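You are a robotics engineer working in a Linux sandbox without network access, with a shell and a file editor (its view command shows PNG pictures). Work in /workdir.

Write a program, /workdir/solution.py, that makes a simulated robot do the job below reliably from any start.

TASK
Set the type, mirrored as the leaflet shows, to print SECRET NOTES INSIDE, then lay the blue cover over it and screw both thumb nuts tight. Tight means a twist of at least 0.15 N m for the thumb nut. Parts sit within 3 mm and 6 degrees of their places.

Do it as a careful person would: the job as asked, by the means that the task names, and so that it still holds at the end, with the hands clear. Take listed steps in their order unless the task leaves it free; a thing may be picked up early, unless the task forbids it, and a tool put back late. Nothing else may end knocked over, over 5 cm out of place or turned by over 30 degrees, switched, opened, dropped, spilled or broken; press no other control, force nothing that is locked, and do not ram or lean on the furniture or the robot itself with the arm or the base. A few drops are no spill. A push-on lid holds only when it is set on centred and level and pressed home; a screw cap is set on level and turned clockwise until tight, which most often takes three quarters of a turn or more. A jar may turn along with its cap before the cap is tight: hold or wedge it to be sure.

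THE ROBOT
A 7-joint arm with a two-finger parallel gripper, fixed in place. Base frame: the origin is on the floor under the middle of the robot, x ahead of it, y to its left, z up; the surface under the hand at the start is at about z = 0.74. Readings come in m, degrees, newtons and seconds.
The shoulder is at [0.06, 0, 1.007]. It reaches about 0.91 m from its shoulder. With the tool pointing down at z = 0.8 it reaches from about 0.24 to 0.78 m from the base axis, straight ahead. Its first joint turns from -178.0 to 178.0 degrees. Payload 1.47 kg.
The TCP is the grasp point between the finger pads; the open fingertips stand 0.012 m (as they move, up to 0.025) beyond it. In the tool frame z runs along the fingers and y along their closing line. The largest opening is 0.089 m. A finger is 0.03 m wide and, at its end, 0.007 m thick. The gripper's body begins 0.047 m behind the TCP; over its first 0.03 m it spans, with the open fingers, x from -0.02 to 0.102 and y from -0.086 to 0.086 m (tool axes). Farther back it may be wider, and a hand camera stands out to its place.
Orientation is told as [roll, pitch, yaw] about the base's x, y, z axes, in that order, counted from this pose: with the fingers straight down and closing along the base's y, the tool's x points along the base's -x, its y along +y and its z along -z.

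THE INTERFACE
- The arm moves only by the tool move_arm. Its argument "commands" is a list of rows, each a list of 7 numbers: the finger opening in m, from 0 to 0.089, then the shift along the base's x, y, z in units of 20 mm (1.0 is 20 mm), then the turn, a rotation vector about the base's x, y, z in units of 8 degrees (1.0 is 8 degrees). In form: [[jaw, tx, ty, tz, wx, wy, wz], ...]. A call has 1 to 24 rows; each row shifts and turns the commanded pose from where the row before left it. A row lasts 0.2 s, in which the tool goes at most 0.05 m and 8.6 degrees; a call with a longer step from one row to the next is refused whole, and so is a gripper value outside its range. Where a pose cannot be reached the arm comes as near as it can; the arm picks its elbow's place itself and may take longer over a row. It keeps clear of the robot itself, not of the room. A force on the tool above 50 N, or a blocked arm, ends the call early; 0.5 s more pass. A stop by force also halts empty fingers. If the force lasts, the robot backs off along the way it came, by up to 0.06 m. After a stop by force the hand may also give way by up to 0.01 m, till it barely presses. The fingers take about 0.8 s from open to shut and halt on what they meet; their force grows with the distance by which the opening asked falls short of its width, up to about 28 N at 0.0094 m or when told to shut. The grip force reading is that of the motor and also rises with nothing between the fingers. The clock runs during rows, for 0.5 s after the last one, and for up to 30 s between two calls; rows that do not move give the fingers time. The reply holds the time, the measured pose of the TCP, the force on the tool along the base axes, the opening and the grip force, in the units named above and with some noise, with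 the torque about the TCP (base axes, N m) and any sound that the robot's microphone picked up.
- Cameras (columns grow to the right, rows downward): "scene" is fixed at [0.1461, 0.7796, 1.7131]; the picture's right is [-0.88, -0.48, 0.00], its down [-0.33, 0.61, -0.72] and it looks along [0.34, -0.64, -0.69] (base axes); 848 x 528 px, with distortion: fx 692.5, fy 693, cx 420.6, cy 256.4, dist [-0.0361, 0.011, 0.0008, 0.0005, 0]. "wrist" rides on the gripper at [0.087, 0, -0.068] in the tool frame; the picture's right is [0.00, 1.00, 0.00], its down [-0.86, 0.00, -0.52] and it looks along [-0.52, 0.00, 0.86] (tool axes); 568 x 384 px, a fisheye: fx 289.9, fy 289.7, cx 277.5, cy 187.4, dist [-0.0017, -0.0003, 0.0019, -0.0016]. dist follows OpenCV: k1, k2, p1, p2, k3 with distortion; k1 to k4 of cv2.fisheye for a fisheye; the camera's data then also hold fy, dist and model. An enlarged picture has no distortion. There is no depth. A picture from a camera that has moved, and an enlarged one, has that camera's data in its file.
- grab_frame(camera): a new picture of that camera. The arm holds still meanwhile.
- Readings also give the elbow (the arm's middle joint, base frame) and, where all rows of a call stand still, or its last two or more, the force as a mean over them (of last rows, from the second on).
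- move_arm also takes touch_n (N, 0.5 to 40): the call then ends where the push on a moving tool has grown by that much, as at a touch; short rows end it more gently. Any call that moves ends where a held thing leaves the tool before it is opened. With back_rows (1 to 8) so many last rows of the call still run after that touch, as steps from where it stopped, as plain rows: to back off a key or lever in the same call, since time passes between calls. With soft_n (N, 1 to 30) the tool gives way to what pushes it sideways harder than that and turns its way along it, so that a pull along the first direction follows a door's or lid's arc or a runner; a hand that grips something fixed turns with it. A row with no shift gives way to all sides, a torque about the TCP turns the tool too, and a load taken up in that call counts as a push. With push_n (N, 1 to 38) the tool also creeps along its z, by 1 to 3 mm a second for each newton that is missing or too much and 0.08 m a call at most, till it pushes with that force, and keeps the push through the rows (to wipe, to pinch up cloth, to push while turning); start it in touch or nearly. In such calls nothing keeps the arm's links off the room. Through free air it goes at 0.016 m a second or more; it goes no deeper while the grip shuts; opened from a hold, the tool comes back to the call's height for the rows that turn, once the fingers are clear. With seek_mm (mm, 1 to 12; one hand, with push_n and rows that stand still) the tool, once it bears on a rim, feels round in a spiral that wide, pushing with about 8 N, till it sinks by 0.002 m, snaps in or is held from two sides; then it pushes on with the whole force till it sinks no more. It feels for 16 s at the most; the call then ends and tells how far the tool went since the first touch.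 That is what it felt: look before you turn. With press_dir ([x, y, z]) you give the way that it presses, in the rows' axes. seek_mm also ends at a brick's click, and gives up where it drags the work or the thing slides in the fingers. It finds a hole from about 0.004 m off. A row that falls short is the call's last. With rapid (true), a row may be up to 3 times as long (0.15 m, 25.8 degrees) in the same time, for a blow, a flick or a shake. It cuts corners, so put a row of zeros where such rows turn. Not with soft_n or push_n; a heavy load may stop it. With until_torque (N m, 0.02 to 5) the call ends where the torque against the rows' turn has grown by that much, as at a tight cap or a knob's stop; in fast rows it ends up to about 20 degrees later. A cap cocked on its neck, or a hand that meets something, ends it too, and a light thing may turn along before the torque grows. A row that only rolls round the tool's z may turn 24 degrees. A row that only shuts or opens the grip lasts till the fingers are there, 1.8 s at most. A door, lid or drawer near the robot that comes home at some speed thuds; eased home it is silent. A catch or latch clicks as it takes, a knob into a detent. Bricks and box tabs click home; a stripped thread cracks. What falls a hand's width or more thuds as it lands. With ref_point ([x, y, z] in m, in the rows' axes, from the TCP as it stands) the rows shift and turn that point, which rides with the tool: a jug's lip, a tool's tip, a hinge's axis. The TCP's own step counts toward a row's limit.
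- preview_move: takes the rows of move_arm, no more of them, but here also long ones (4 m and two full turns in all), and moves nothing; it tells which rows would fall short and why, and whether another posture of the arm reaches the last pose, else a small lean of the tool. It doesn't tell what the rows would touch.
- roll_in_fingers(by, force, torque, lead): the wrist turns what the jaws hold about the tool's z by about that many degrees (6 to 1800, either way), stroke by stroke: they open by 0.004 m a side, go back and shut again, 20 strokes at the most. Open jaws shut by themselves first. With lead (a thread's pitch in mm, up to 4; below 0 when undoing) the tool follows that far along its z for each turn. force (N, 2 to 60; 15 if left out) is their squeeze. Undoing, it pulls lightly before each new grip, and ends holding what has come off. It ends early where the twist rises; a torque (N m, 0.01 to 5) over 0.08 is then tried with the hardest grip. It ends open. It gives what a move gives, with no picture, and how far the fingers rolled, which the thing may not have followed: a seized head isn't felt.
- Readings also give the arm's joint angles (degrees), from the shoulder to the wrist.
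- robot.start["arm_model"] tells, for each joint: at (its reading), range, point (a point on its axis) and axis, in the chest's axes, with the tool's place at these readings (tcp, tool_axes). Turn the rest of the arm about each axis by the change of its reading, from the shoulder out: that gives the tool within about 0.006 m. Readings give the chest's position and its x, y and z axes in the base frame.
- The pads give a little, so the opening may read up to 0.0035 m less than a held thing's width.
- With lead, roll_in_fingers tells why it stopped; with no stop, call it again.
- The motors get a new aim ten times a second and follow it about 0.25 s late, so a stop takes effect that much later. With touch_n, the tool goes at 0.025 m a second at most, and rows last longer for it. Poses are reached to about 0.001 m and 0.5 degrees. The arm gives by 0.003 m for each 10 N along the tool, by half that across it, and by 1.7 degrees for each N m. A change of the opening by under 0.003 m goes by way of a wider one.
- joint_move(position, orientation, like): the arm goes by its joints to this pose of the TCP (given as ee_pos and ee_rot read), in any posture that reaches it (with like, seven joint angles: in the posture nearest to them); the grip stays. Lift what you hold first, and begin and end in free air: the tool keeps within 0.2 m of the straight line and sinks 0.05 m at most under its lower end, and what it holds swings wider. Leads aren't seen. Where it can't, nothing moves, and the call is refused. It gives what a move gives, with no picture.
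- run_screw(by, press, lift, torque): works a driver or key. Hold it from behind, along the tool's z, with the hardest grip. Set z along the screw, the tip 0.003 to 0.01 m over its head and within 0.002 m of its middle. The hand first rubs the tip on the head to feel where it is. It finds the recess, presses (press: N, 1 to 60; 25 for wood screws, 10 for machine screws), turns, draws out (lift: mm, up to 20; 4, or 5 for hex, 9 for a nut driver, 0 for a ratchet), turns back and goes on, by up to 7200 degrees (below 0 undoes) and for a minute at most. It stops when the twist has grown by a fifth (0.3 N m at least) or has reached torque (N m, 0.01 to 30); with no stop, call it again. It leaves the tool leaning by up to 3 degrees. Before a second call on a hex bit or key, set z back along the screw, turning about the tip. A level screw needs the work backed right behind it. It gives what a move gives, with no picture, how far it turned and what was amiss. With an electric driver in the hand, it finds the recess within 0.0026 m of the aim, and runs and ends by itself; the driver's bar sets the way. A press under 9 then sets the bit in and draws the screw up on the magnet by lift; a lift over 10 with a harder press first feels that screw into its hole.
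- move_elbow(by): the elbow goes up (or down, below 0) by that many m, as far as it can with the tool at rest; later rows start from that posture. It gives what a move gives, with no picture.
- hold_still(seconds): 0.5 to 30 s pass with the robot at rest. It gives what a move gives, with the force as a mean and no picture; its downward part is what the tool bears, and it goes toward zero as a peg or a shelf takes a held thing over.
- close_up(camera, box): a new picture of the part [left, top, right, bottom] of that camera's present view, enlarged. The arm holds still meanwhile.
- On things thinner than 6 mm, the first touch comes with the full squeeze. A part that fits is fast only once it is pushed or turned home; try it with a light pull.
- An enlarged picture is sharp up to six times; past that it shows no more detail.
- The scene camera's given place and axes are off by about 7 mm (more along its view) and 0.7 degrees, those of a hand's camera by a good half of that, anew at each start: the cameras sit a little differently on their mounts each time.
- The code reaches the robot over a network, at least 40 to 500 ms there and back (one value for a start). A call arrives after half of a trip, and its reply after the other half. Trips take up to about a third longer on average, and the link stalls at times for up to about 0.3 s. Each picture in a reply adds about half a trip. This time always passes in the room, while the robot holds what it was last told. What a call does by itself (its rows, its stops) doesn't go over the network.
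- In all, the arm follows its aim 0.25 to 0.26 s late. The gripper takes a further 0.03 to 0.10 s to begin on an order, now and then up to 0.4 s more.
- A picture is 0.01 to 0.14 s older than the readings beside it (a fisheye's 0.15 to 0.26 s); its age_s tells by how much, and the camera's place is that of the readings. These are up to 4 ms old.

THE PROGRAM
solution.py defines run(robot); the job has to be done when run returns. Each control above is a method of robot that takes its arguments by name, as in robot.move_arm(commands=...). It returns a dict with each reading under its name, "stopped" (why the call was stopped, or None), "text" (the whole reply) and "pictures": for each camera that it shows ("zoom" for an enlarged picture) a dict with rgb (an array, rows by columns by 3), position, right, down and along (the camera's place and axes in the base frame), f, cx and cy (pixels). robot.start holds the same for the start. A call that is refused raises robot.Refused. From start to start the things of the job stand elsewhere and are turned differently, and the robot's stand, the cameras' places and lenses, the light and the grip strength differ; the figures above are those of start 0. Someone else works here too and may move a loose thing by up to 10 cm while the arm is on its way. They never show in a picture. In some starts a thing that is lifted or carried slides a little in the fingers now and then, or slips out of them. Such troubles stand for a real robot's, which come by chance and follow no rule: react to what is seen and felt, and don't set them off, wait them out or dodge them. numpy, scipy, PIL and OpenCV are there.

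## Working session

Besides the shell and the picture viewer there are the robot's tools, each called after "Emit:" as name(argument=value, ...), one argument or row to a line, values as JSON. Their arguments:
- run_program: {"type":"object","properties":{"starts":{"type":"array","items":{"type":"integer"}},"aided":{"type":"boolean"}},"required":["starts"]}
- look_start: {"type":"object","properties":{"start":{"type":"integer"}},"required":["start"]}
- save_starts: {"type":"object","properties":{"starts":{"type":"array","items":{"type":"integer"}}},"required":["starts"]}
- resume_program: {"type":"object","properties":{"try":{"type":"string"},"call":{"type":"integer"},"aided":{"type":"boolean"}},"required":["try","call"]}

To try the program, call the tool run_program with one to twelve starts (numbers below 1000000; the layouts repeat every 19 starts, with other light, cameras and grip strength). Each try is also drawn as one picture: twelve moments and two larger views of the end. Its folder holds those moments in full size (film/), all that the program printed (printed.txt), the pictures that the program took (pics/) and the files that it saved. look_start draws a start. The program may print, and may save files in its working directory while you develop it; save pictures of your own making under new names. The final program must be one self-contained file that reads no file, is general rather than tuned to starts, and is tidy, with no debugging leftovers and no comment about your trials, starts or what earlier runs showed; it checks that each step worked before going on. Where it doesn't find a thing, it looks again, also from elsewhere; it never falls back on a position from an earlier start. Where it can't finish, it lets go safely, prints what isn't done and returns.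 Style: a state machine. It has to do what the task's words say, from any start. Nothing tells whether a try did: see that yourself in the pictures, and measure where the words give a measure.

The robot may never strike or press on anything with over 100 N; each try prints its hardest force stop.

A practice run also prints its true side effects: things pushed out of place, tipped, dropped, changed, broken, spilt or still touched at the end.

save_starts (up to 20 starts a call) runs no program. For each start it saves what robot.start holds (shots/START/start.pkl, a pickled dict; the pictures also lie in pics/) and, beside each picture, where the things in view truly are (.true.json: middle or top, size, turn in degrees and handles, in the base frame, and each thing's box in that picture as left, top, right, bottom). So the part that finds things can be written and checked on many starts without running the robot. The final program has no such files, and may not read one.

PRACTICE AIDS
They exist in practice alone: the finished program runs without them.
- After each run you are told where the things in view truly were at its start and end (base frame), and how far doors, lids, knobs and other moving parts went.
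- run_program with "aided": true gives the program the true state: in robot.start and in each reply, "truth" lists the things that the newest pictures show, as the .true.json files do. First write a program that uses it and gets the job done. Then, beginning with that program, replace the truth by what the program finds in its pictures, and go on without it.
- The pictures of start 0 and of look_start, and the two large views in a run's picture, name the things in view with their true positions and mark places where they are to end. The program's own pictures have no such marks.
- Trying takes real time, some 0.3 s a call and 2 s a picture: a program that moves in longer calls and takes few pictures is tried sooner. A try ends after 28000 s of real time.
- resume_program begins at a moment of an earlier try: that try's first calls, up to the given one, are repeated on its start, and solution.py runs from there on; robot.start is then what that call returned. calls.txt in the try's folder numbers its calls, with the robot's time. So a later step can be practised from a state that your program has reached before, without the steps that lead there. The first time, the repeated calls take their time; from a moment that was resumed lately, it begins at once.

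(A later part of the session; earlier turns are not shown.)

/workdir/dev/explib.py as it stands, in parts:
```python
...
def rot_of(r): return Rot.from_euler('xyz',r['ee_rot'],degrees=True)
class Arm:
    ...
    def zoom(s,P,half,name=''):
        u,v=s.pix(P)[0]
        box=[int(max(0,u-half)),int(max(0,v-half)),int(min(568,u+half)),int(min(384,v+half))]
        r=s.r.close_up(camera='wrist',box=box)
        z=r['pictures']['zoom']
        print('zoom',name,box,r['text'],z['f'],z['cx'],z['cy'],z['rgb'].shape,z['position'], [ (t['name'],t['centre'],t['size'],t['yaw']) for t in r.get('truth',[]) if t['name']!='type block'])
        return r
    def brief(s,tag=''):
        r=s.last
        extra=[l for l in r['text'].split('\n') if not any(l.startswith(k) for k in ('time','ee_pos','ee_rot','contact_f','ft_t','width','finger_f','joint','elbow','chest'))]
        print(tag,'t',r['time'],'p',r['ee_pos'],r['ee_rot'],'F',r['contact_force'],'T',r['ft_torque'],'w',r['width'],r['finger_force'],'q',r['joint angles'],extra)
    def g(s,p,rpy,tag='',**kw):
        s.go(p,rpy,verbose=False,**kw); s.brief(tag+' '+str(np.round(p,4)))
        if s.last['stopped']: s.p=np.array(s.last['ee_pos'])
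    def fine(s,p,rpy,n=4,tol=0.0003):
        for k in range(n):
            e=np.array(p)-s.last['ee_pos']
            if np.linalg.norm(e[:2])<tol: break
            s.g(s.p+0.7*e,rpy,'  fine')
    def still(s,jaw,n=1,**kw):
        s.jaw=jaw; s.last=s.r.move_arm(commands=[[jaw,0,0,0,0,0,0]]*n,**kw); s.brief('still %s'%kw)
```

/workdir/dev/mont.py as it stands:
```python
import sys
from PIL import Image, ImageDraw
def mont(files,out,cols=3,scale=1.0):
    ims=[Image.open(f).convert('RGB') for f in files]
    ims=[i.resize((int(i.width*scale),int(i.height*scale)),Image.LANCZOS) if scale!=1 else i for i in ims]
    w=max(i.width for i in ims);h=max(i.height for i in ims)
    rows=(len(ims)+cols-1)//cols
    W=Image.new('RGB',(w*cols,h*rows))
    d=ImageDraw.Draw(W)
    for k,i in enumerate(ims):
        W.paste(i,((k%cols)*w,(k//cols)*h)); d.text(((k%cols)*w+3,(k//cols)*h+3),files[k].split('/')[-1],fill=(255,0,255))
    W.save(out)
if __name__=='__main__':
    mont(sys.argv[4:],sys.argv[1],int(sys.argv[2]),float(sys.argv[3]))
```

```bash
cd /workdir; sed -n '12,200p' runs/006_start0/printed.txt | grep -v "^zoom rolled" | sed -E 's/ q \[[^]]*\]//; s/it has an f.*own//; s/\(568, 568, 3\).*//' | cut -c1-400 | head -78; ls runs/006_start0/pics/*.png | xargs -n1 basename | tr '\n' ' '
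```

```text
 [ 0.4978 -0.2027  0.826 ] t 7.1 p [0.4975, -0.2019, 0.8264] [0.0, 0.2, -89.8] F [0.1, 0.5, -0.4] T [-0.01, 0.01, -0.04] w 0.0888 0.0 []
zoom nut [231, 90, 325, 184] 5.75 times;  1665.5 280.8 587.3 
 [ 0.4978 -0.1727  0.801 ] t 8.8 p [0.4967, -0.1732, 0.8017] [0.1, 0.0, -89.9] F [0.1, -0.3, 0.5] T [0.01, 0.03, -0.02] w 0.0888 0.0 []
zoom nut [232, 159, 326, 253] 5.88 times;  1703.7 274.6 170.2 
 [ 0.4978 -0.1727  0.866 ] t 10.7 p [0.4966, -0.1717, 0.8646] [0.1, 0.0, -89.8] F [-0.6, -0.4, -0.2] T [0.01, -0.02, 0.02] w 0.0888 0.0 []
 [ 0.7098 -0.1125  0.86  ] t 12.9 p [0.7071, -0.1129, 0.8582] [-0.1, -0.2, -95.7] F [0.3, 0.2, -0.7] T [-0.05, 0.03, 0.01] w 0.056 0.1 []
 [ 0.7098 -0.1125  0.79  ] t 14.3 p [0.7066, -0.1126, 0.7889] [-0.1, -0.2, -95.7] F [0.0, 0.2, 0.3] T [-0.01, -0.02, 0.01] w 0.056 0.3 []
  fine [ 0.712  -0.1124  0.7908] t 15.5 p [0.71, -0.1127, 0.7898] [0.0, -0.2, -95.7] F [-0.4, -0.6, -0.2] T [0.0, 0.04, 0.01] w 0.056 0.0 []
  fine [ 0.7119 -0.1122  0.7909] t 16.5 p [0.7099, -0.1127, 0.7899] [0.0, -0.2, -95.7] F [-0.3, -0.5, 0.3] T [0.01, 0.01, 0.01] w 0.056 0.1 []
 [ 0.7098 -0.1125  0.7735] t 18.2 p [0.709, -0.1133, 0.7731] [0.0, -0.2, -95.7] F [0.1, 0.7, 0.1] T [-0.02, 0.03, 0.0] w 0.056 0.0 []
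still {} t 19.6 p [0.7092, -0.1135, 0.7733] [0.0, -0.2, -95.7] F [-0.6, 0.0, -0.6] T [0.0, 0.01, 0.02] w 0.056 0.0 ['mean force: [-0.25, -0.15, -0.06]']
still {} t 21.5 p [0.7091, -0.1135, 0.7733] [0.0, -0.2, -95.7] F [-0.2, 0.6, 0.2] T [-0.03, -0.01, -0.01] w 0.0418 27.8 ['mean force: [-0.07, 0.13, 0.12]']
zoom held [117, 23, 417, 323] 1.50 times;  434.9 308.6 317.5 
 [ 0.7098 -0.1125  0.83  ] t 24.1 p [0.709, -0.113, 0.8291] [-0.2, 0.0, -95.6] F [-0.5, 0.5, -0.5] T [-0.05, 0.0, -0.01] w 0.0418 28.1 []
still {} t 25.5 p [0.7092, -0.1132, 0.8291] [-0.1, 0.0, -95.7] F [1.0, -0.4, -1.1] T [-0.07, -0.02, -0.03] w 0.0418 28.0 ['mean force: [0.03, -0.16, -0.58]']
zoom lifted [117, 21, 417, 321] 1.49 times;  433.2 308.6 322.0 
 [ 0.5696 -0.1133  0.83  ] t 28.9 p [0.5693, -0.1141, 0.8293] [-0.1, 0.0, -90.2] F [-0.5, 0.7, 0.7] T [-0.14, -0.06, 0.01] w 0.0418 27.6 []
 [ 0.5696 -0.1133  0.8   ] t 30.1 p [0.5678, -0.1149, 0.7993] [-0.2, 0.1, -90.2] F [0.1, 0.4, 0.2] T [-0.06, -0.02, -0.04] w 0.0418 27.4 []
  fine [ 0.5709 -0.1121  0.8005] t 31.2 p [0.5701, -0.113, 0.8005] [-0.2, 0.1, -90.2] F [-0.1, 0.5, -1.4] T [-0.09, 0.04, 0.01] w 0.0418 27.7 []
  fine [ 0.5706 -0.1123  0.8001] t 32.2 p [0.5698, -0.113, 0.8] [-0.2, 0.1, -90.2] F [0.0, 0.1, -0.8] T [-0.07, -0.02, -0.03] w 0.0418 27.6 []
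  fine [ 0.5705 -0.1125  0.8001] t 33.2 p [0.5699, -0.1131, 0.8001] [-0.2, 0.1, -90.2] F [-0.5, 0.2, -0.5] T [-0.06, -0.01, -0.01] w 0.0418 27.8 []
  fine [ 0.5703 -0.1126  0.8001] t 34.3 p [0.5699, -0.1131, 0.8001] [-0.2, 0.1, -90.2] F [-0.1, 0.0, -1.7] T [-0.11, 0.01, 0.0] w 0.0418 27.9 []
zoom over [126, 22, 426, 322] 1.50 times;  435.1 287.3 319.2 
down [ 0.5703 -0.1126  0.7741] t 38.3 p [0.5709, -0.114, 0.7801] [0.0, 0.5, -90.1] F [0.4, -0.6, 0.8] T [0.14, 0.0, -0.07] w 0.0418 27.7 ["stopped in row 9: the force on the tool changed by as much as was asked; the commanded pose now lies on the row's line, as far along as the tool got"]
still {} t 39.7 p [0.57, -0.1138, 0.7803] [0.2, -0.2, -90.1] F [0.2, -1.7, 1.0] T [-0.07, 0.05, 0.05] w 0.0418 27.4 ['mean force: [0.03, -1.12, -0.13]']
still {} t 41.4 p [0.5704, -0.1133, 0.7802] [0.0, 0.0, -90.1] F [0.1, -0.6, -0.4] T [-0.04, -0.02, 0.0] w 0.0554 0.1 ['mean force: [-0.35, -0.49, -0.29]']
up [ 0.5709 -0.114   0.8401] t 42.6 p [0.57, -0.1141, 0.8395] [0.0, 0.0, -90.1] F [-1.0, 0.0, -0.6] T [0.01, 0.0, 0.01] w 0.0554 0.1 []
zoom laid [126, 0, 426, 267] 1.44 times;  416.3 287.4 396.8 
 [ 0.4978 -0.1727  0.84  ] t 44.6 p [0.4966, -0.1725, 0.8396] [0.0, 0.1, -90.1] F [0.2, 0.5, 0.3] T [-0.01, 0.0, 0.0] w 0.0444 0.0 []
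 [ 0.4978 -0.1727  0.79  ] t 45.9 p [0.4978, -0.1735, 0.7897] [-0.1, 0.0, -90.1] F [-0.3, 0.5, 0.0] T [-0.03, 0.03, -0.01] w 0.0444 0.1 []
  fine [ 0.4978 -0.1721  0.7902] t 47.0 p [0.4969, -0.172, 0.7909] [0.0, 0.0, -90.1] F [0.0, 0.4, 0.5] T [0.02, -0.03, 0.0] w 0.0444 0.2 []
  fine [ 0.4984 -0.1726  0.7896] t 48.1 p [0.4986, -0.1725, 0.7907] [0.0, 0.0, -90.1] F [-0.3, -1.1, 0.5] T [0.0, 0.01, -0.03] w 0.0444 0.1 []
  fine [ 0.4979 -0.1728  0.7891] t 49.1 p [0.4972, -0.1724, 0.7898] [-0.1, 0.0, -90.1] F [0.1, 0.7, -0.2] T [-0.02, -0.01, 0.01] w 0.0444 0.1 []
  fine [ 0.4983 -0.173   0.7892] t 50.2 p [0.4973, -0.1726, 0.79] [0.0, 0.0, -90.1] F [0.3, -1.1, -0.5] T [0.02, -0.02, 0.0] w 0.0444 0.2 []
 [ 0.4978 -0.1727  0.767 ] t 52.0 p [0.497, -0.1716, 0.7672] [-0.1, 0.0, -90.1] F [0.3, 0.2, -0.3] T [0.02, -0.02, -0.03] w 0.0444 0.1 []
still {} t 53.5 p [0.4971, -0.172, 0.7676] [0.0, 0.0, -90.1] F [0.9, 0.8, 0.0] T [0.01, -0.01, 0.0] w 0.0267 27.7 ['mean force: [0.05, 0.0, 0.33]']
 [ 0.4978 -0.1727  0.84  ] t 54.9 p [0.4969, -0.1722, 0.8407] [0.0, 0.0, -90.1] F [-0.1, -0.9, -1.2] T [0.01, -0.02, 0.02] w 0.0267 28.0 []
zoom nut held [219, 195, 339, 315] 4.32 times;  1253.2 276.5 -33.0 
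 [ 0.5696 -0.1183  0.84  ] t 57.0 p [0.569, -0.1167, 0.8422] [0.0, 0.0, -90.1] F [-0.2, 0.1, -0.3] T [-0.06, 0.0, 0.0] w 0.0267 27.9 []
 [ 0.5696 -0.1183  0.805 ] t 58.2 p [0.5698, -0.1177, 0.8066] [-0.1, 0.0, -90.1] F [0.9, 0.1, -0.7] T [-0.03, 0.03, 0.0] w 0.0267 28.3 []
  fine [ 0.5695 -0.1187  0.8039] t 59.2 p [0.5696, -0.118, 0.8058] [-0.1, 0.0, -90.1] F [-1.0, -0.8, -0.6] T [0.0, 0.0, 0.0] w 0.0267 27.8 []
zoom nut over [217, 187, 337, 307] 4.39 times;  1272.2 286.4 1.5 
down [ 0.5695 -0.1187  0.7839] t 61.5 p [0.5702, -0.118, 0.7994] [0.0, 0.0, -90.1] F [-0.6, -0.3, -0.7] T [0.01, 0.01, -0.02] w 0.0267 28.4 ["stopped in row 4: the force on the tool changed by as much as was asked; the commanded pose now lies on the row's line, as far along as the tool got"]
zoom nut on [216, 189, 336, 309] 4.37 times;  1265.8 290.9 -7.1 
roll t 102.5 p [0.5698, -0.1182, 0.7982] [0.3, 0.3, 89.5] F [0.5, 1.0, -0.2] T [0.02, -0.01, 0.03] w 0.0408 0.0 ['mean force: [0.16, 0.42, -0.09]', 'fingers rolled: 720.0', 'strokes: 5']
roll t 152.3 p [0.5697, -0.1179, 0.7963] [0.9, -0.3, 89.0] F [0.5, 0.8, 0.5] T [0.02, -0.01, 0.03] w 0.0408 0.1 ['mean force: [0.11, 0.03, 0.12]', 'fingers rolled: 720.0', 'strokes: 6']
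roll t 203.0 p [0.5697, -0.1193, 0.795] [1.5, 0.2, 89.0] F [-0.8, 0.1, -0.3] T [-0.01, 0.0, -0.02] w 0.0408 0.0 ['mean force: [0.1, -0.12, -0.05]', 'fingers rolled: 720.0', 'strokes: 6']
roll t 249.2 p [0.5706, -0.1178, 0.7979] [1.9, -1.3, 135.2] F [-0.6, 1.6, -0.3] T [0.01, 0.02, -0.02] w 0.0 22.5 ['mean force: [0.16, 0.4, 1.42]', 'fingers rolled: 294.0', 'strokes: 5', 'stopped: the grip shut on nothing']
roll t 252.1 p [0.5706, -0.1179, 0.7979] [1.8, -1.3, 135.2] F [0.6, -0.2, -0.2] T [0.04, 0.01, 0.02] w 0.0 22.4 ['mean force: [0.1, 0.23, -0.13]', 'fingers rolled: 0.0', 'strokes: 0', 'stopped: the jaws are shut, and hold nothing']
roll t 255.0 p [0.5706, -0.1179, 0.7979] [1.8, -1.3, 135.2] F [0.1, -0.9, 0.2] T [0.01, 0.0, 0.02] w 0.0 22.7 ['mean force: [0.11, -0.03, 0.16]', 'fingers rolled: 0.0', 'strokes: 0', 'stopped: the jaws are shut, and hold nothing']
up [ 0.5706 -0.1179  0.8679] t 256.8 p [0.5705, -0.1181, 0.8669] [1.9, -1.4, 135.2] F [0.1, 0.6, -0.4] T [-0.06, -0.03, 0.04] w 0.0458 0.0 []
 [ 0.5706 -0.1179  0.8679] t 261.1 p [0.5706, -0.1174, 0.8675] [0.0, -0.2, -89.7] F [0.7, 0.0, 0.0] T [0.0, -0.04, -0.01] w 0.0458 0.1 []
 [0.747 0.258 0.84 ] t 264.4 p [0.7382, 0.2441, 0.8381] [0.2, 0.0, -89.9] F [0.1, -0.7, 0.2] T [-0.02, 0.0, 0.0] w 0.0458 0.0 ['out of reach, approached as far as the arm can: row 11 (row 11: the arm is stretched; short by 0.018 m and 0.0 degrees)']
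 [0.747 0.258 0.79 ] t 265.9 p [0.7375, 0.2435, 0.7896] [0.2, 0.0, -89.9] F [0.4, -0.3, -0.6] T [0.0, 0.04, 0.01] w 0.0458 0.1 []
  fine [0.7536 0.2682 0.7903] t 267.1 p [0.7413, 0.2481, 0.7909] [0.2, 0.0, -89.9] F [-0.4, -0.4, 0.4] T [0.02, 0.0, -0.01] w 0.0458 0.0 ['out of reach, approached as far as the arm can: row 1 (row 1: the arm is stretched; short by 0.006 m and 0.0 degrees)']
  fine [0.7576 0.2751 0.7897] t 268.2 p [0.7404, 0.2492, 0.7902] [0.1, 0.0, -89.9] F [-0.4, -0.1, 0.0] T [-0.05, 0.04, 0.0] w 0.0458 0.1 ['out of reach, approached as far as the arm can: row 1 (row 1: the arm is stretched; short by 0.007 m and 0.0 degrees)']
  fine [0.7623 0.2812 0.7895] t 269.2 p [0.7403, 0.2501, 0.7902] [0.2, 0.0, -89.9] F [0.7, -0.1, 0.2] T [0.01, -0.07, 0.02] w 0.0458 0.0 ['out of reach, approached as far as the arm can: row 1 (row 1: the arm is stretched; short by 0.007 m and 0.0 degrees)']
  fine [0.767  0.2868 0.7894] t 270.3 p [0.7405, 0.2501, 0.7905] [0.2, 0.0, -89.9] F [-0.8, 0.1, -0.3] T [0.01, -0.01, 0.01] w 0.0458 0.0 ['out of reach, approached as far as the arm can: row 1 (row 1: the arm is stretched; short by 0.006 m and 0.0 degrees)']
 [0.747 0.258 0.767] t 272.9 p [0.7205, 0.223, 0.7676] [0.2, 0.0, -89.9] F [-0.4, 0.2, 0.0] T [0.0, 0.0, 0.01] w 0.0458 0.1 []
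still {} t 274.4 p [0.7208, 0.2232, 0.768] [0.2, 0.0, -89.9] F [-0.2, -0.2, 0.6] T [0.02, 0.02, -0.02] w 0.0001 22.6 ['mean force: [0.05, -0.26, 0.02]']
 [0.747 0.258 0.84 ] t 275.8 p [0.7207, 0.2227, 0.8412] [0.2, 0.1, -89.9] F [0.9, -0.3, -0.3] T [-0.01, 0.03, 0.01] w 0.0001 22.8 []
zoom nut held [289, 122, 409, 242] 4.28 times;  1240.9 -49.4 309.8 
 [0.5696 0.0777 0.84  ] t 278.6 p [0.5445, 0.0424, 0.8411] [0.2, 0.1, -89.9] F [-0.9, 1.1, 0.6] T [-0.01, 0.02, 0.02] w 0.0001 22.7 []
 [0.5696 0.0777 0.805 ] t 279.8 p [0.5432, 0.0412, 0.8043] [0.2, 0.0, -90.0] F [0.8, -0.3, 0.0] T [0.0, -0.03, 0.0] w 0.0001 22.6 []
  fine [0.5882 0.1033 0.8055] t 280.9 p [0.5613, 0.0659, 0.8052] [0.1, 0.0, -90.0] F [-0.2, -0.2, -0.3] T [0.02, -0.01, -0.02] w 0.0001 23.0 []
  fine [0.594  0.1116 0.8054] t 281.9 p [0.5678, 0.0746, 0.8057] [0.2, 0.0, -89.9] F [0.2, 0.4, 1.0] T [-0.02, 0.06, 0.02] w 0.0001 22.4 []
  fine [0.5953 0.1138 0.8049] t 283.0 p [0.5686, 0.0777, 0.8055] [0.2, 0.0, -89.9] F [0.7, -0.4, 0.2] T [0.0, -0.01, -0.02] w 0.0001 22.5 []
  fine [0.596  0.1138 0.8045] t 284.1 p [0.5698, 0.078, 0.8057] [0.2, 0.0, -89.9] F [0.5, -0.6, -1.2] T [-0.04, -0.03, 0.01] w 0.0001 22.8 []
zoom nut over [216, 187, 336, 307] 4.38 times;  1270.9 291.0 1.5 
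down [0.596  0.1138 0.7845] t 286.5 p [0.5697, 0.0775, 0.7962] [0.2, 0.0, -89.9] F [0.3, 0.3, 0.2] T [-0.03, 0.06, 0.02] w 0.0001 22.2 ["stopped in row 5: the force on the tool changed by as much as was asked; the commanded pose now lies on the row's line, as far along as the tool got"]
zoom nut on [217, 193, 337, 313] 4.34 times;  1258.3 286.4 -24.6 
still {'push_n': 8, 'seek_mm': 2} t 304.6 p [0.5704, 0.0778, 0.7963] [0.6, 0.1, -89.9] F [-1.6, -0.4, 9.9] T [-0.01, 0.01, 0.03] w 0.0001 22.1 ['mean force: [-0.48, -0.12, 7.93]', 'the tool went since the first touch: [0.0, 0.0, 0.0]']
roll t 307.0 p [0.5683, 0.0775, 0.7963] [0.2, 0.0, -89.9] F [-0.4, 0.1, 0.8] T [-0.01, -0.02, -0.01] w 0.0001 23.0 ['mean force: [0.31, 0.17, 2.09]', 'fingers rolled: 0.0', 'strokes: 0', 'stopped: the jaws are shut, and hold nothing']
roll t 309.8 p [0.5685, 0.0776, 0.7963] [0.2, 0.0, -89.9] F [-0.8, -0.4, -0.3] T [0.0, 0.02, 0.02] w 0.0001 22.9 ['mean force: [-0.01, 0.07, -0.17]', 'fingers rolled: 0.0', 'strokes: 0', 'stopped: the jaws are shut, and hold nothing']
roll t 312.7 p [0.5685, 0.0776, 0.7963] [0.2, 0.0, -89.9] F [-0.1, -0.6, -0.1] T [0.0, 0.02, -0.01] w 0.0001 22.7 ['mean force: [-0.08, 0.14, 0.43]', 'fingers rolled: 0.0', 'strokes: 0', 'stopped: the jaws are shut, and hold nothing']
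roll t 315.6 p [0.5685, 0.0776, 0.7963] [0.2, 0.0, -89.9] F [0.0, -0.5, 0.8] T [-0.01, 0.01, -0.04] w 0.0001 22.2 ['mean force: [-0.04, 0.02, 0.15]', 'fingers rolled: 0.0', 'strokes: 0', 'stopped: the jaws are shut, and hold nothing']
roll t 318.4 p [0.5685, 0.0776, 0.7963] [0.2, 0.0, -89.9] F [-0.4, 0.8, 0.1] T [-0.01, 0.01, -0.03] w 0.0001 22.1 ['mean force: [0.14, 0.07, 0.2]', 'fingers rolled: 0.0', 'strokes: 0', 'stopped: the jaws are shut, and hold nothing']
roll t 321.3 p [0.5685, 0.0776, 0.7963] [0.2, 0.0, -89.9] F [-0.5, 0.6, 0.8] T [0.0, -0.04, -0.01] w 0.0001 23.2 ['mean force: [0.02, 0.02, 0.19]', 'fingers rolled: 0.0', 'strokes: 0', 'stopped: the jaws are shut, and hold nothing']
000_scene.png 000_wrist.png 004_zoom.png 006_zoom.png 017_zoom.png 021_zoom.png 022_zoom.png 031_zoom.png 032_wrist.png 033_zoom.png 037_zoom.png 040_zoom.png 052_zoom.png 057_zoom.png 059_zoom.png 062_zoom.png 065_zoom.png 068_zoom.png 071_zoom.png 073_zoom.png 075_zoom.png 088_zoom.png 096_zoom.png 098_zoom.png 102_zoom.png 104_zoom.png 106_zoom.png 108_zoom.png 110_zoom.png 113_zoom.png 117_zoom.png 118_zoom.png 
```

```bash
cd /workdir; P=runs/006_start0/pics; python3 dev/mont.py dev/m.png 4 0.75 $P/004_zoom.png $P/006_zoom.png $P/021_zoom.png $P/031_zoom.png $P/040_zoom.png $P/052_zoom.png $P/057_zoom.png $P/059_zoom.png $P/062_zoom.png $P/065_zoom.png $P/068_zoom.png $P/071_zoom.png; python3 dev/mont.py dev/m2.png 2 0.9 $P/022_zoom.png $P/033_zoom.png $P/037_zoom.png $P/118_zoom.png
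```

```text
(no output)
```

View /workdir/dev/m.png

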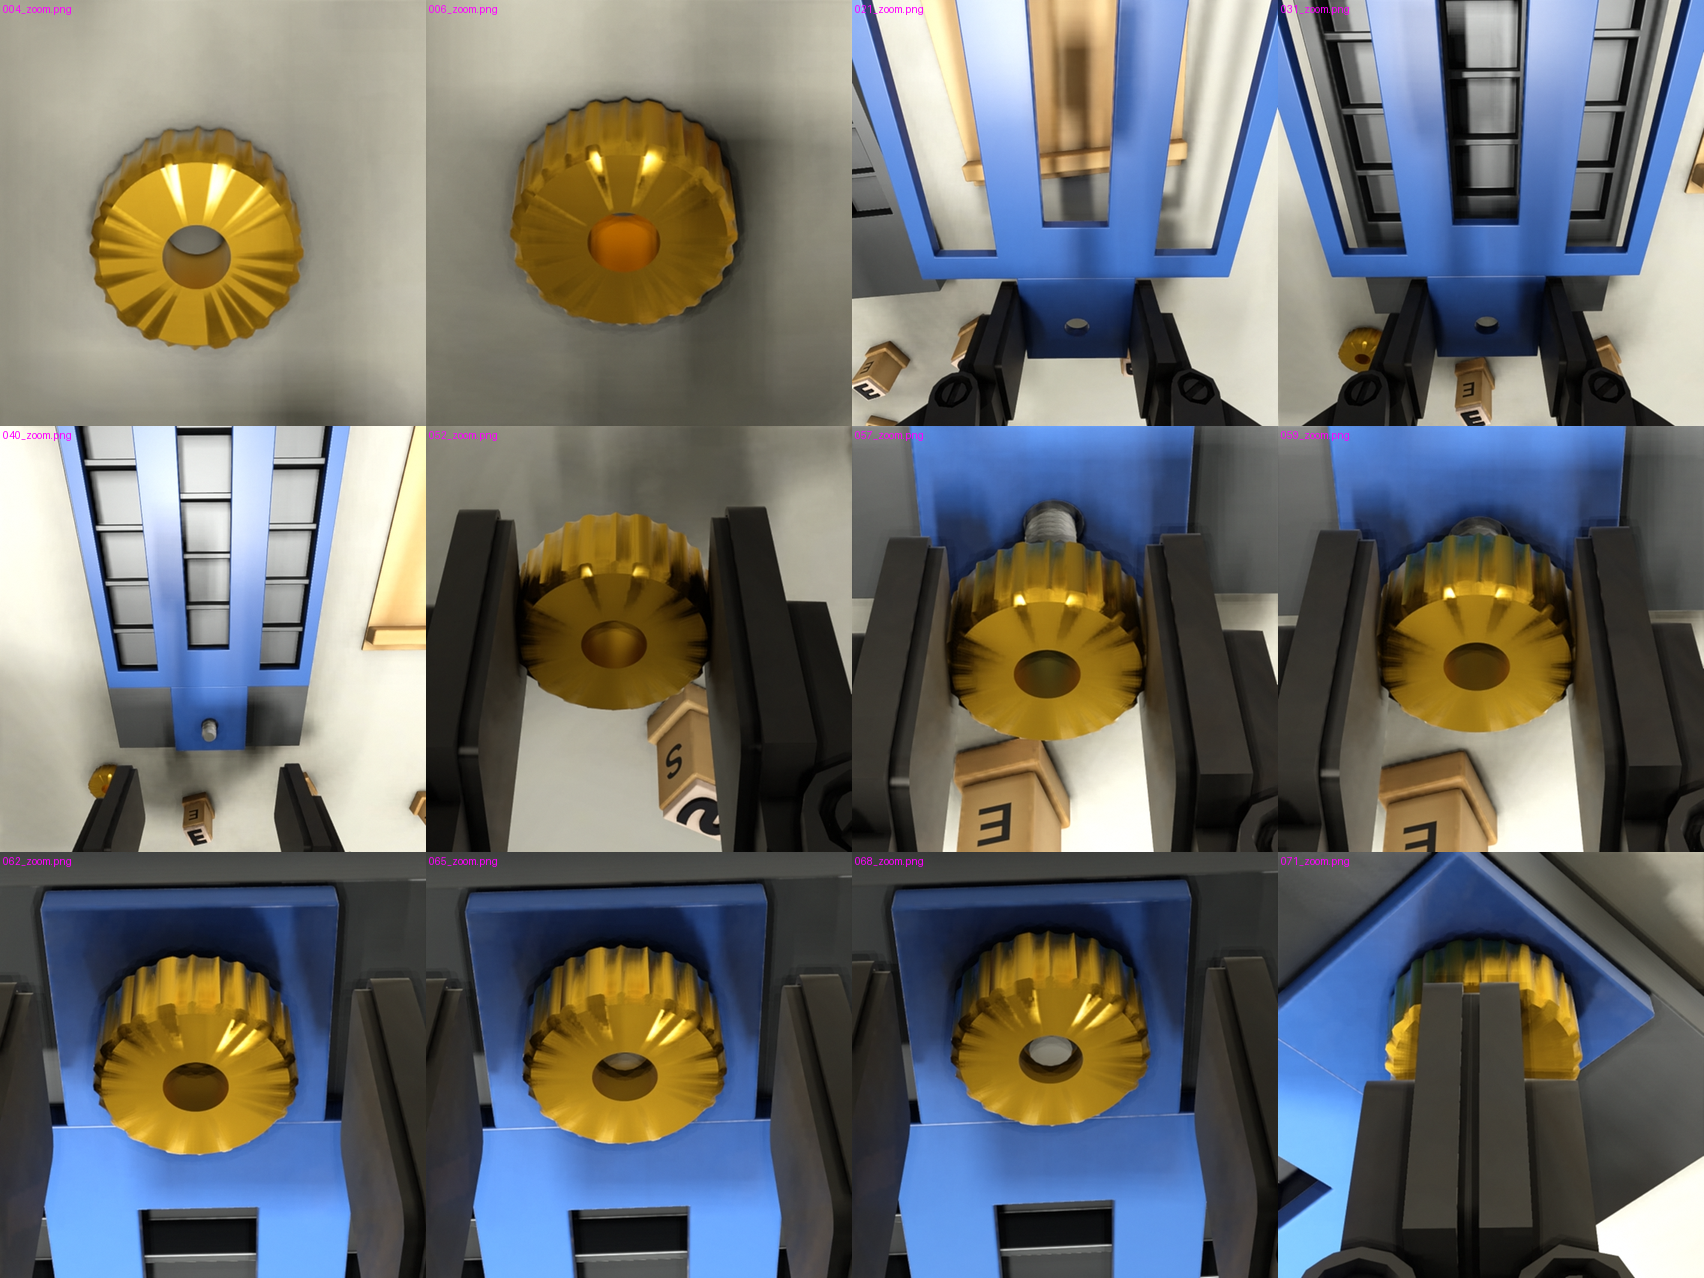

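View /workdir/dev/m2.png

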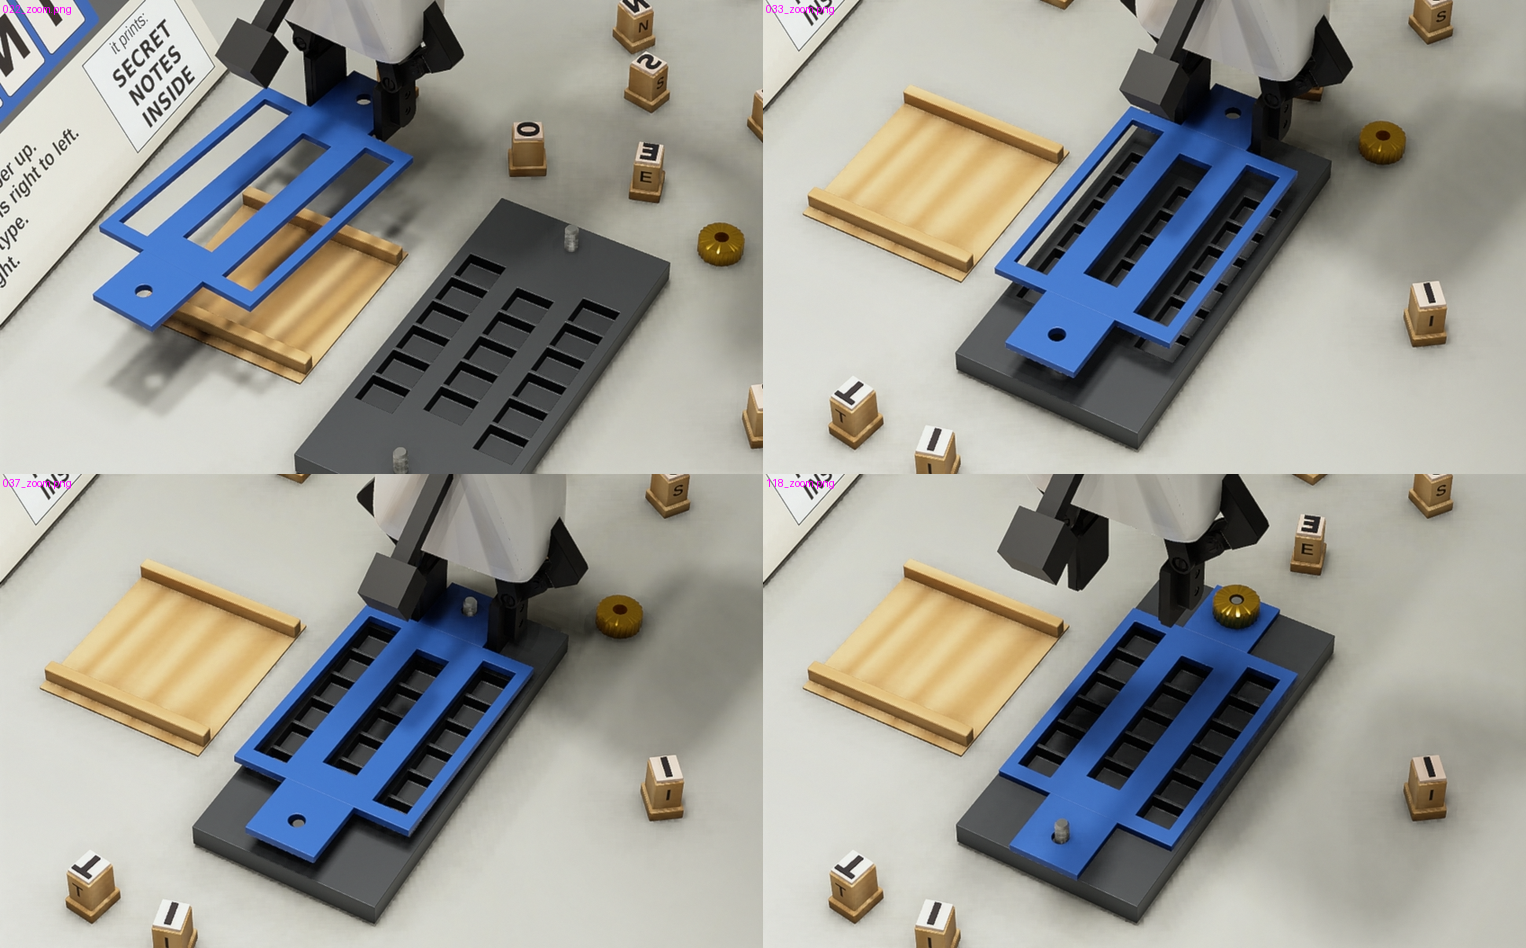

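```bash
cd /workdir; grep -n roll runs/006_start0/calls.txt | head -3; cat dev/explib.py > solution.py; cat >> solution.py <<'EOF'
def run(robot):
    a=Arm(robot); a.jaw=0.04
    a.brief('start')
    x,y=0.56965,-0.02027-0.098
    rpy=(0,0,90)
    for k in range(6):
        a.p=np.array(a.last['ee_pos']); a.R=rot_of(a.last)
        rpy=(0,0,a.last['ee_rot'][2])
        a.g([x,y,0.7875],rpy,jaw=0.04,touch_n=4,step=0.004); a.fine([x,y,0.7875],rpy,n=2)
        a.zoom([x,y,0.77],60,'before')
        t=time.time()
        a.last=robot.roll_in_fingers(by=1080,torque=0.2); a.brief('roll %.1f'%(time.time()-t))
        if a.last['stopped']: break
    a.zoom([x,y,0.77],60,'rolled')
    a.p=np.array(a.last['ee_pos']); a.R=rot_of(a.last)
    a.still(0.0)
    for tq in (0.16,0.25,0.35):
        a.last=robot.move_arm(commands=[[0,0,0,0,0,0,-0.125]]*20,until_torque=tq); a.brief('twist')
        a.still(0.0,3)
        a.last=robot.move_arm(commands=[[0,0,0,0,0,0,0.1]]*2); a.brief('back')
    a.still(0.04)
    a.p=np.array(a.last['ee_pos']); a.R=rot_of(a.last)
    a.g(a.p+[0,0,0.07],a.R,'up')
    a.g(a.p,(0,0,180)); a.g(a.p,(0,0,-90))
    a.g([0.57,0.0,0.90],(0,0,-90)); r=a.zoom([0.57,-0.02,0.756],170,'plate')
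    robot.close_up(camera='scene',box=[330,220,520,360])
EOF
```

```text
50:50 102.5 s roll_in_fingers
52:52 152.3 s roll_in_fingers
54:54 203.0 s roll_in_fingers
```

Emit:
resume_program(
  try="runs/006_start0",
  call=50,
  aided=true,
)

```text
start 0: the program ran to its end; ended at 281 s after 29 calls; force stops 0; side effects: none; picture: runs/007_start0/film.png
truly, at the start (base frame, m): type block middle [0.598, -0.277, 0.756], turned 78.0 degrees; type block middle [0.784, -0.298, 0.756], turned -27.0 degrees; type block middle [0.314, 0.116, 0.756], turned 59.0 degrees; type block middle [0.737, -0.199, 0.756], turned 88.0 degrees; type block middle [0.561, -0.201, 0.756], turned -162.0 degrees; type block middle [0.53, 0.168, 0.756], turned -27.0 degrees; type block middle [0.59, -0.415, 0.756], turned 105.0 degrees; type block middle [0.634, -0.183, 0.756], turned 121.0 degrees; type block middle [0.651, 0.155, 0.756], turned -9.0 degrees; type block middle [0.681, 0.26, 0.756], turned -79.0 degrees; type block middle [0.517, -0.286, 0.756], turned -123.0 degrees; type block middle [0.596, 0.161, 0.756], turned 16.0 degrees; type block middle [0.631, -0.325, 0.756], turned 61.0 degrees; type block middle [0.596, 0.338, 0.756], turned -25.0 degrees; type block middle [0.418, -0.056, 0.756], turned -143.0 degrees; type block middle [0.479, 0.176, 0.756], turned -101.0 degrees
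truly, at the end (base frame, m): type block middle [0.598, -0.277, 0.756], turned 78.0 degrees; type block middle [0.784, -0.298, 0.756], turned -27.0 degrees; type block middle [0.314, 0.116, 0.756], turned 59.0 degrees; type block middle [0.737, -0.199, 0.756], turned 88.0 degrees; type block middle [0.561, -0.201, 0.756], turned -162.0 degrees; type block middle [0.53, 0.168, 0.756], turned -27.0 degrees; type block middle [0.59, -0.415, 0.756], turned 105.0 degrees; type block middle [0.634, -0.183, 0.756], turned 121.0 degrees; type block middle [0.651, 0.155, 0.756], turned -9.0 degrees; type block middle [0.681, 0.26, 0.756], turned -79.0 degrees; type block middle [0.517, -0.286, 0.756], turned -123.0 degrees; type block middle [0.596, 0.161, 0.756], turned 16.0 degrees; type block middle [0.631, -0.325, 0.756], turned 61.0 degrees; type block middle [0.596, 0.338, 0.756], turned -25.0 degrees; type block middle [0.418, -0.056, 0.756], turned -143.0 degrees; type block middle [0.479, 0.176, 0.756], turned -101.0 degrees
43.3, 161.4] ['mean force: [0.37, 0.06, -0.07]']
back t 256.0 p [0.5639, -0.1205, 0.7881] [0.0, 0.3, -12.6] F [0.2, 0.1, 0.2] T [0.01, -0.02, -0.11] w 0.0077 27.6 q [23.1, 30.5, -38.7, 115.7, 27.5, 43.3, 160.3] []
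twist t 261.2 p [0.5636, -0.1206, 0.7881] [-0.1, 0.2, -32.4] F [-3.4, -1.8, 0.6] T [0.0, 0.02, 0.02] w 0.0077 28.2 q [32.0, 35.3, -48.9, 115.0, 36.8, 46.6, 174.0] []
still {} t 262.6 p [0.5636, -0.1206, 0.7881] [-0.1, 0.2, -32.4] F [-3.1, -1.7, 1.5] T [0.03, 0.03, 0.03] w 0.0077 28.0 q [32.0, 35.3, -48.9, 115.0, 36.8, 46.6, 174.0] ['mean force: [-2.35, -1.22, 0.48]']
back t 263.9 p [0.5637, -0.1206, 0.7881] [-0.2, 0.3, -30.8] F [-1.3, -0.8, -0.5] T [-0.02, 0.04, -0.04] w 0.0077 27.8 q [31.7, 35.2, -48.6, 114.9, 36.3, 46.6, 172.7] []
twist t 268.7 p [0.5634, -0.1203, 0.7881] [0.1, 0.5, -50.8] F [-2.8, -1.6, 0.4] T [0.03, 0.08, 0.07] w 0.0077 28.0 q [50.0, 65.3, -78.6, 111.4, 70.1, 71.8, 175.2] []
still {} t 270.2 p [0.5634, -0.1203, 0.7881] [0.1, 0.4, -50.8] F [-2.9, -0.9, 0.2] T [0.0, 0.08, 0.1] w 0.0077 27.7 q [50.0, 65.4, -78.6, 111.4, 70.1, 71.8, 175.2] ['mean force: [-2.86, -1.36, 0.07]']
back t 271.4 p [0.5634, -0.1203, 0.7881] [0.0, 0.4, -49.1] F [-0.9, 0.2, 0.3] T [-0.01, 0.06, -0.06] w 0.0072 27.9 q [50.0, 65.1, -78.4, 111.4, 69.8, 71.6, 173.7] []
still {} t 272.8 p [0.5635, -0.1203, 0.7881] [0.0, 0.4, -49.1] F [0.7, 0.2, -1.0] T [-0.02, 0.03, -0.03] w 0.0397 0.1 q [50.0, 65.1, -78.4, 111.4, 69.8, 71.6, 173.7] ['mean force: [0.2, 0.02, 0.25]']
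up [ 0.5635 -0.1203  0.8581] t 274.1 p [0.5628, -0.1194, 0.8583] [0.0, 0.3, -49.1] F [0.6, -0.6, -1.1] T [-0.03, 0.01, -0.02] w 0.0397 0.1 q [52.7, 62.7, -87.4, 109.7, 64.8, 79.2, 175.3] []
 [ 0.5635 -0.1203  0.8581] t 275.3 p [0.5633, -0.1185, 0.8572] [-0.2, 0.1, -54.5] F [0.2, 0.2, 0.1] T [-0.01, -0.02, 0.01] w 0.0397 0.0 q [47.5, 98.1, -109.7, 108.3, 91.6, 111.2, 175.4] ['out of reach, approached as far as the arm can: row 2 (row 2: joint 7 at its end (1 is at the shoulder); short by 0.001 m and 7.0 degrees)']
 [ 0.5635 -0.1203  0.8581] t 278.6 p [0.5634, -0.119, 0.8568] [0.1, 0.2, 35.5] F [0.4, 0.5, 0.2] T [-0.01, 0.02, 0.0] w 0.0397 0.0 q [47.1, 99.0, -110.2, 108.2, 92.3, 111.9, 85.3] []
 [0.57 0.   0.9 ] t 280.3 p [0.5696, 0.0022, 0.899] [-0.1, 0.3, 35.3] F [0.1, -0.5, 0.6] T [-0.03, 0.02, 0.01] w 0.0397 0.0 q [59.1, 97.3, -115.6, 107.2, 89.3, 116.5, 97.9] []
zoom plate [83, 0, 423, 299] 1.20 times; it has an f, cx and cy of its own 348.7 338.9 362.3 (568, 568, 3) [ 0.4989 -0.0479  0.9669] []
```

```bash
cd /workdir; cat runs/007_start0/printed.txt | sed -E 's/it has an f.*own//; s/\(568, 568, 3\).*//' | cut -c1-420 | head -24; P=runs/007_start0/pics; python3 dev/mont.py dev/m.png 3 0.75 $(ls $P/*zoom.png | tail -6)
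```

```text
start t 80.9 p [0.5669, -0.1118, 0.7979] [-0.2, 0.1, 149.9] F [0.3, 0.0, 0.0] T [-0.03, 0.01, 0.01] w 0.0001 18.4 q [-1.1, 23.4, -11.9, 116.9, 7.6, 40.3, 12.3] ['mean force: [0.17, 0.02, 0.14]', 'fingers rolled: 300.0', 'strokes: 2', 'stopped: the grip shut on nothing']
 [ 0.5696 -0.1183  0.7875] t 82.2 p [0.5665, -0.1118, 0.797] [-0.2, 0.1, 149.9] F [0.5, -0.3, -0.2] T [0.0, -0.04, 0.01] w 0.04 0.1 q [-1.1, 23.5, -11.9, 117.0, 7.6, 40.1, 12.3] ["stopped in row 2: the force on the tool changed by as much as was asked; the commanded pose now lies on the row's line, as far along as the tool got"]
  fine [ 0.5687 -0.1163  0.7904] t 83.2 p [0.5692, -0.1162, 0.7912] [-0.3, 0.1, 149.9] F [0.0, -0.2, 0.3] T [-0.03, 0.01, 0.01] w 0.04 0.1 q [-1.7, 24.7, -11.8, 116.2, 8.0, 39.7, 11.6] []
  fine [ 0.569  -0.1178  0.7878] t 84.3 p [0.5687, -0.1178, 0.7886] [-0.2, 0.1, 149.8] F [0.0, 0.1, 0.2] T [-0.01, 0.01, 0.01] w 0.04 0.1 q [-1.8, 25.0, -11.7, 116.3, 8.1, 39.3, 11.4] []
zoom before [217, 196, 337, 316] 4.32 times;  1252.0 286.4 -37.4 
roll 108.6 t 147.4 p [0.5648, -0.1223, 0.79] [0.1, -0.6, 13.4] F [0.0, -0.3, -0.4] T [0.02, -0.03, -0.01] w 0.014 0.1 q [19.5, 28.7, -34.9, 116.4, 25.0, 41.6, 135.6] ['mean force: [-0.23, -0.16, -0.09]', 'fingers rolled: 676.0', 'strokes: 8']
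 [ 0.5696 -0.1183  0.7875] t 148.8 p [0.5697, -0.118, 0.7871] [0.0, -0.2, 13.4] F [-0.1, 0.3, -0.4] T [-0.01, 0.0, 0.01] w 0.0401 0.0 q [19.7, 29.8, -34.6, 115.2, 24.9, 42.1, 136.4] []
zoom before [216, 200, 336, 320] 4.28 times;  1240.9 291.1 -54.4 
roll 90.7 t 209.4 p [0.5639, -0.1203, 0.7882] [0.0, 0.2, -27.1] F [-0.2, -0.1, 1.1] T [0.01, 0.01, 0.01] w 0.014 0.1 q [25.8, 31.6, -41.6, 115.6, 30.1, 44.0, 173.1] ['mean force: [-0.35, -0.28, -0.09]', 'fingers rolled: 940.0', 'strokes: 6']
 [ 0.5696 -0.1183  0.7875] t 210.6 p [0.5697, -0.1182, 0.7874] [0.0, 0.2, -27.1] F [-0.5, 0.8, 0.1] T [0.0, 0.01, -0.01] w 0.0399 0.1 q [25.5, 32.5, -41.2, 114.4, 30.4, 44.4, 173.4] []
zoom before [217, 200, 337, 320] 4.28 times;  1242.1 286.3 -54.5 
roll 64.5 t 246.1 p [0.5634, -0.1204, 0.7881] [0.1, 0.1, 6.1] F [0.1, 0.4, 0.0] T [0.01, -0.02, -0.01] w 0.0141 0.1 q [20.0, 29.1, -35.2, 116.2, 24.7, 42.2, 143.4] ['mean force: [-0.2, 0.01, -0.06]', 'fingers rolled: 286.0', 'strokes: 4', 'stopped: it turns too hard, or the strokes slip, at about 0.10 N m']
zoom rolled [220, 209, 340, 329] 4.20 times;  1217.0 272.0 -91.2 
still {} t 248.1 p [0.5634, -0.1204, 0.7881] [0.0, 0.1, 6.1] F [0.4, -0.4, -0.2] T [0.06, 0.0, -0.02] w 0.0077 28.5 q [20.0, 29.1, -35.2, 116.2, 24.7, 42.2, 143.4] ['mean force: [0.2, 0.14, 0.15]']
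twist t 253.3 p [0.5639, -0.1205, 0.7881] [0.0, 0.3, -13.8] F [-0.3, 0.3, -0.1] T [-0.02, -0.03, 0.04] w 0.0077 27.7 q [23.3, 30.6, -38.9, 115.7, 27.7, 43.4, 161.3] []
still {} t 254.8 p [0.5639, -0.1205, 0.7881] [0.0, 0.3, -13.9] F [-0.1, 0.4, -0.6] T [0.05, 0.0, -0.01] w 0.0077 28.1 q [23.3, 30.6, -38.9, 115.7, 27.7, 43.3, 161.4] ['mean force: [0.37, 0.06, -0.07]']
back t 256.0 p [0.5639, -0.1205, 0.7881] [0.0, 0.3, -12.6] F [0.2, 0.1, 0.2] T [0.01, -0.02, -0.11] w 0.0077 27.6 q [23.1, 30.5, -38.7, 115.7, 27.5, 43.3, 160.3] []
twist t 261.2 p [0.5636, -0.1206, 0.7881] [-0.1, 0.2, -32.4] F [-3.4, -1.8, 0.6] T [0.0, 0.02, 0.02] w 0.0077 28.2 q [32.0, 35.3, -48.9, 115.0, 36.8, 46.6, 174.0] []
still {} t 262.6 p [0.5636, -0.1206, 0.7881] [-0.1, 0.2, -32.4] F [-3.1, -1.7, 1.5] T [0.03, 0.03, 0.03] w 0.0077 28.0 q [32.0, 35.3, -48.9, 115.0, 36.8, 46.6, 174.0] ['mean force: [-2.35, -1.22, 0.48]']
back t 263.9 p [0.5637, -0.1206, 0.7881] [-0.2, 0.3, -30.8] F [-1.3, -0.8, -0.5] T [-0.02, 0.04, -0.04] w 0.0077 27.8 q [31.7, 35.2, -48.6, 114.9, 36.3, 46.6, 172.7] []
twist t 268.7 p [0.5634, -0.1203, 0.7881] [0.1, 0.5, -50.8] F [-2.8, -1.6, 0.4] T [0.03, 0.08, 0.07] w 0.0077 28.0 q [50.0, 65.3, -78.6, 111.4, 70.1, 71.8, 175.2] []
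still {} t 270.2 p [0.5634, -0.1203, 0.7881] [0.1, 0.4, -50.8] F [-2.9, -0.9, 0.2] T [0.0, 0.08, 0.1] w 0.0077 27.7 q [50.0, 65.4, -78.6, 111.4, 70.1, 71.8, 175.2] ['mean force: [-2.86, -1.36, 0.07]']
back t 271.4 p [0.5634, -0.1203, 0.7881] [0.0, 0.4, -49.1] F [-0.9, 0.2, 0.3] T [-0.01, 0.06, -0.06] w 0.0072 27.9 q [50.0, 65.1, -78.4, 111.4, 69.8, 71.6, 173.7] []
still {} t 272.8 p [0.5635, -0.1203, 0.7881] [0.0, 0.4, -49.1] F [0.7, 0.2, -1.0] T [-0.02, 0.03, -0.03] w 0.0397 0.1 q [50.0, 65.1, -78.4, 111.4, 69.8, 71.6, 173.7] ['mean force: [0.2, 0.02, 0.25]']
```

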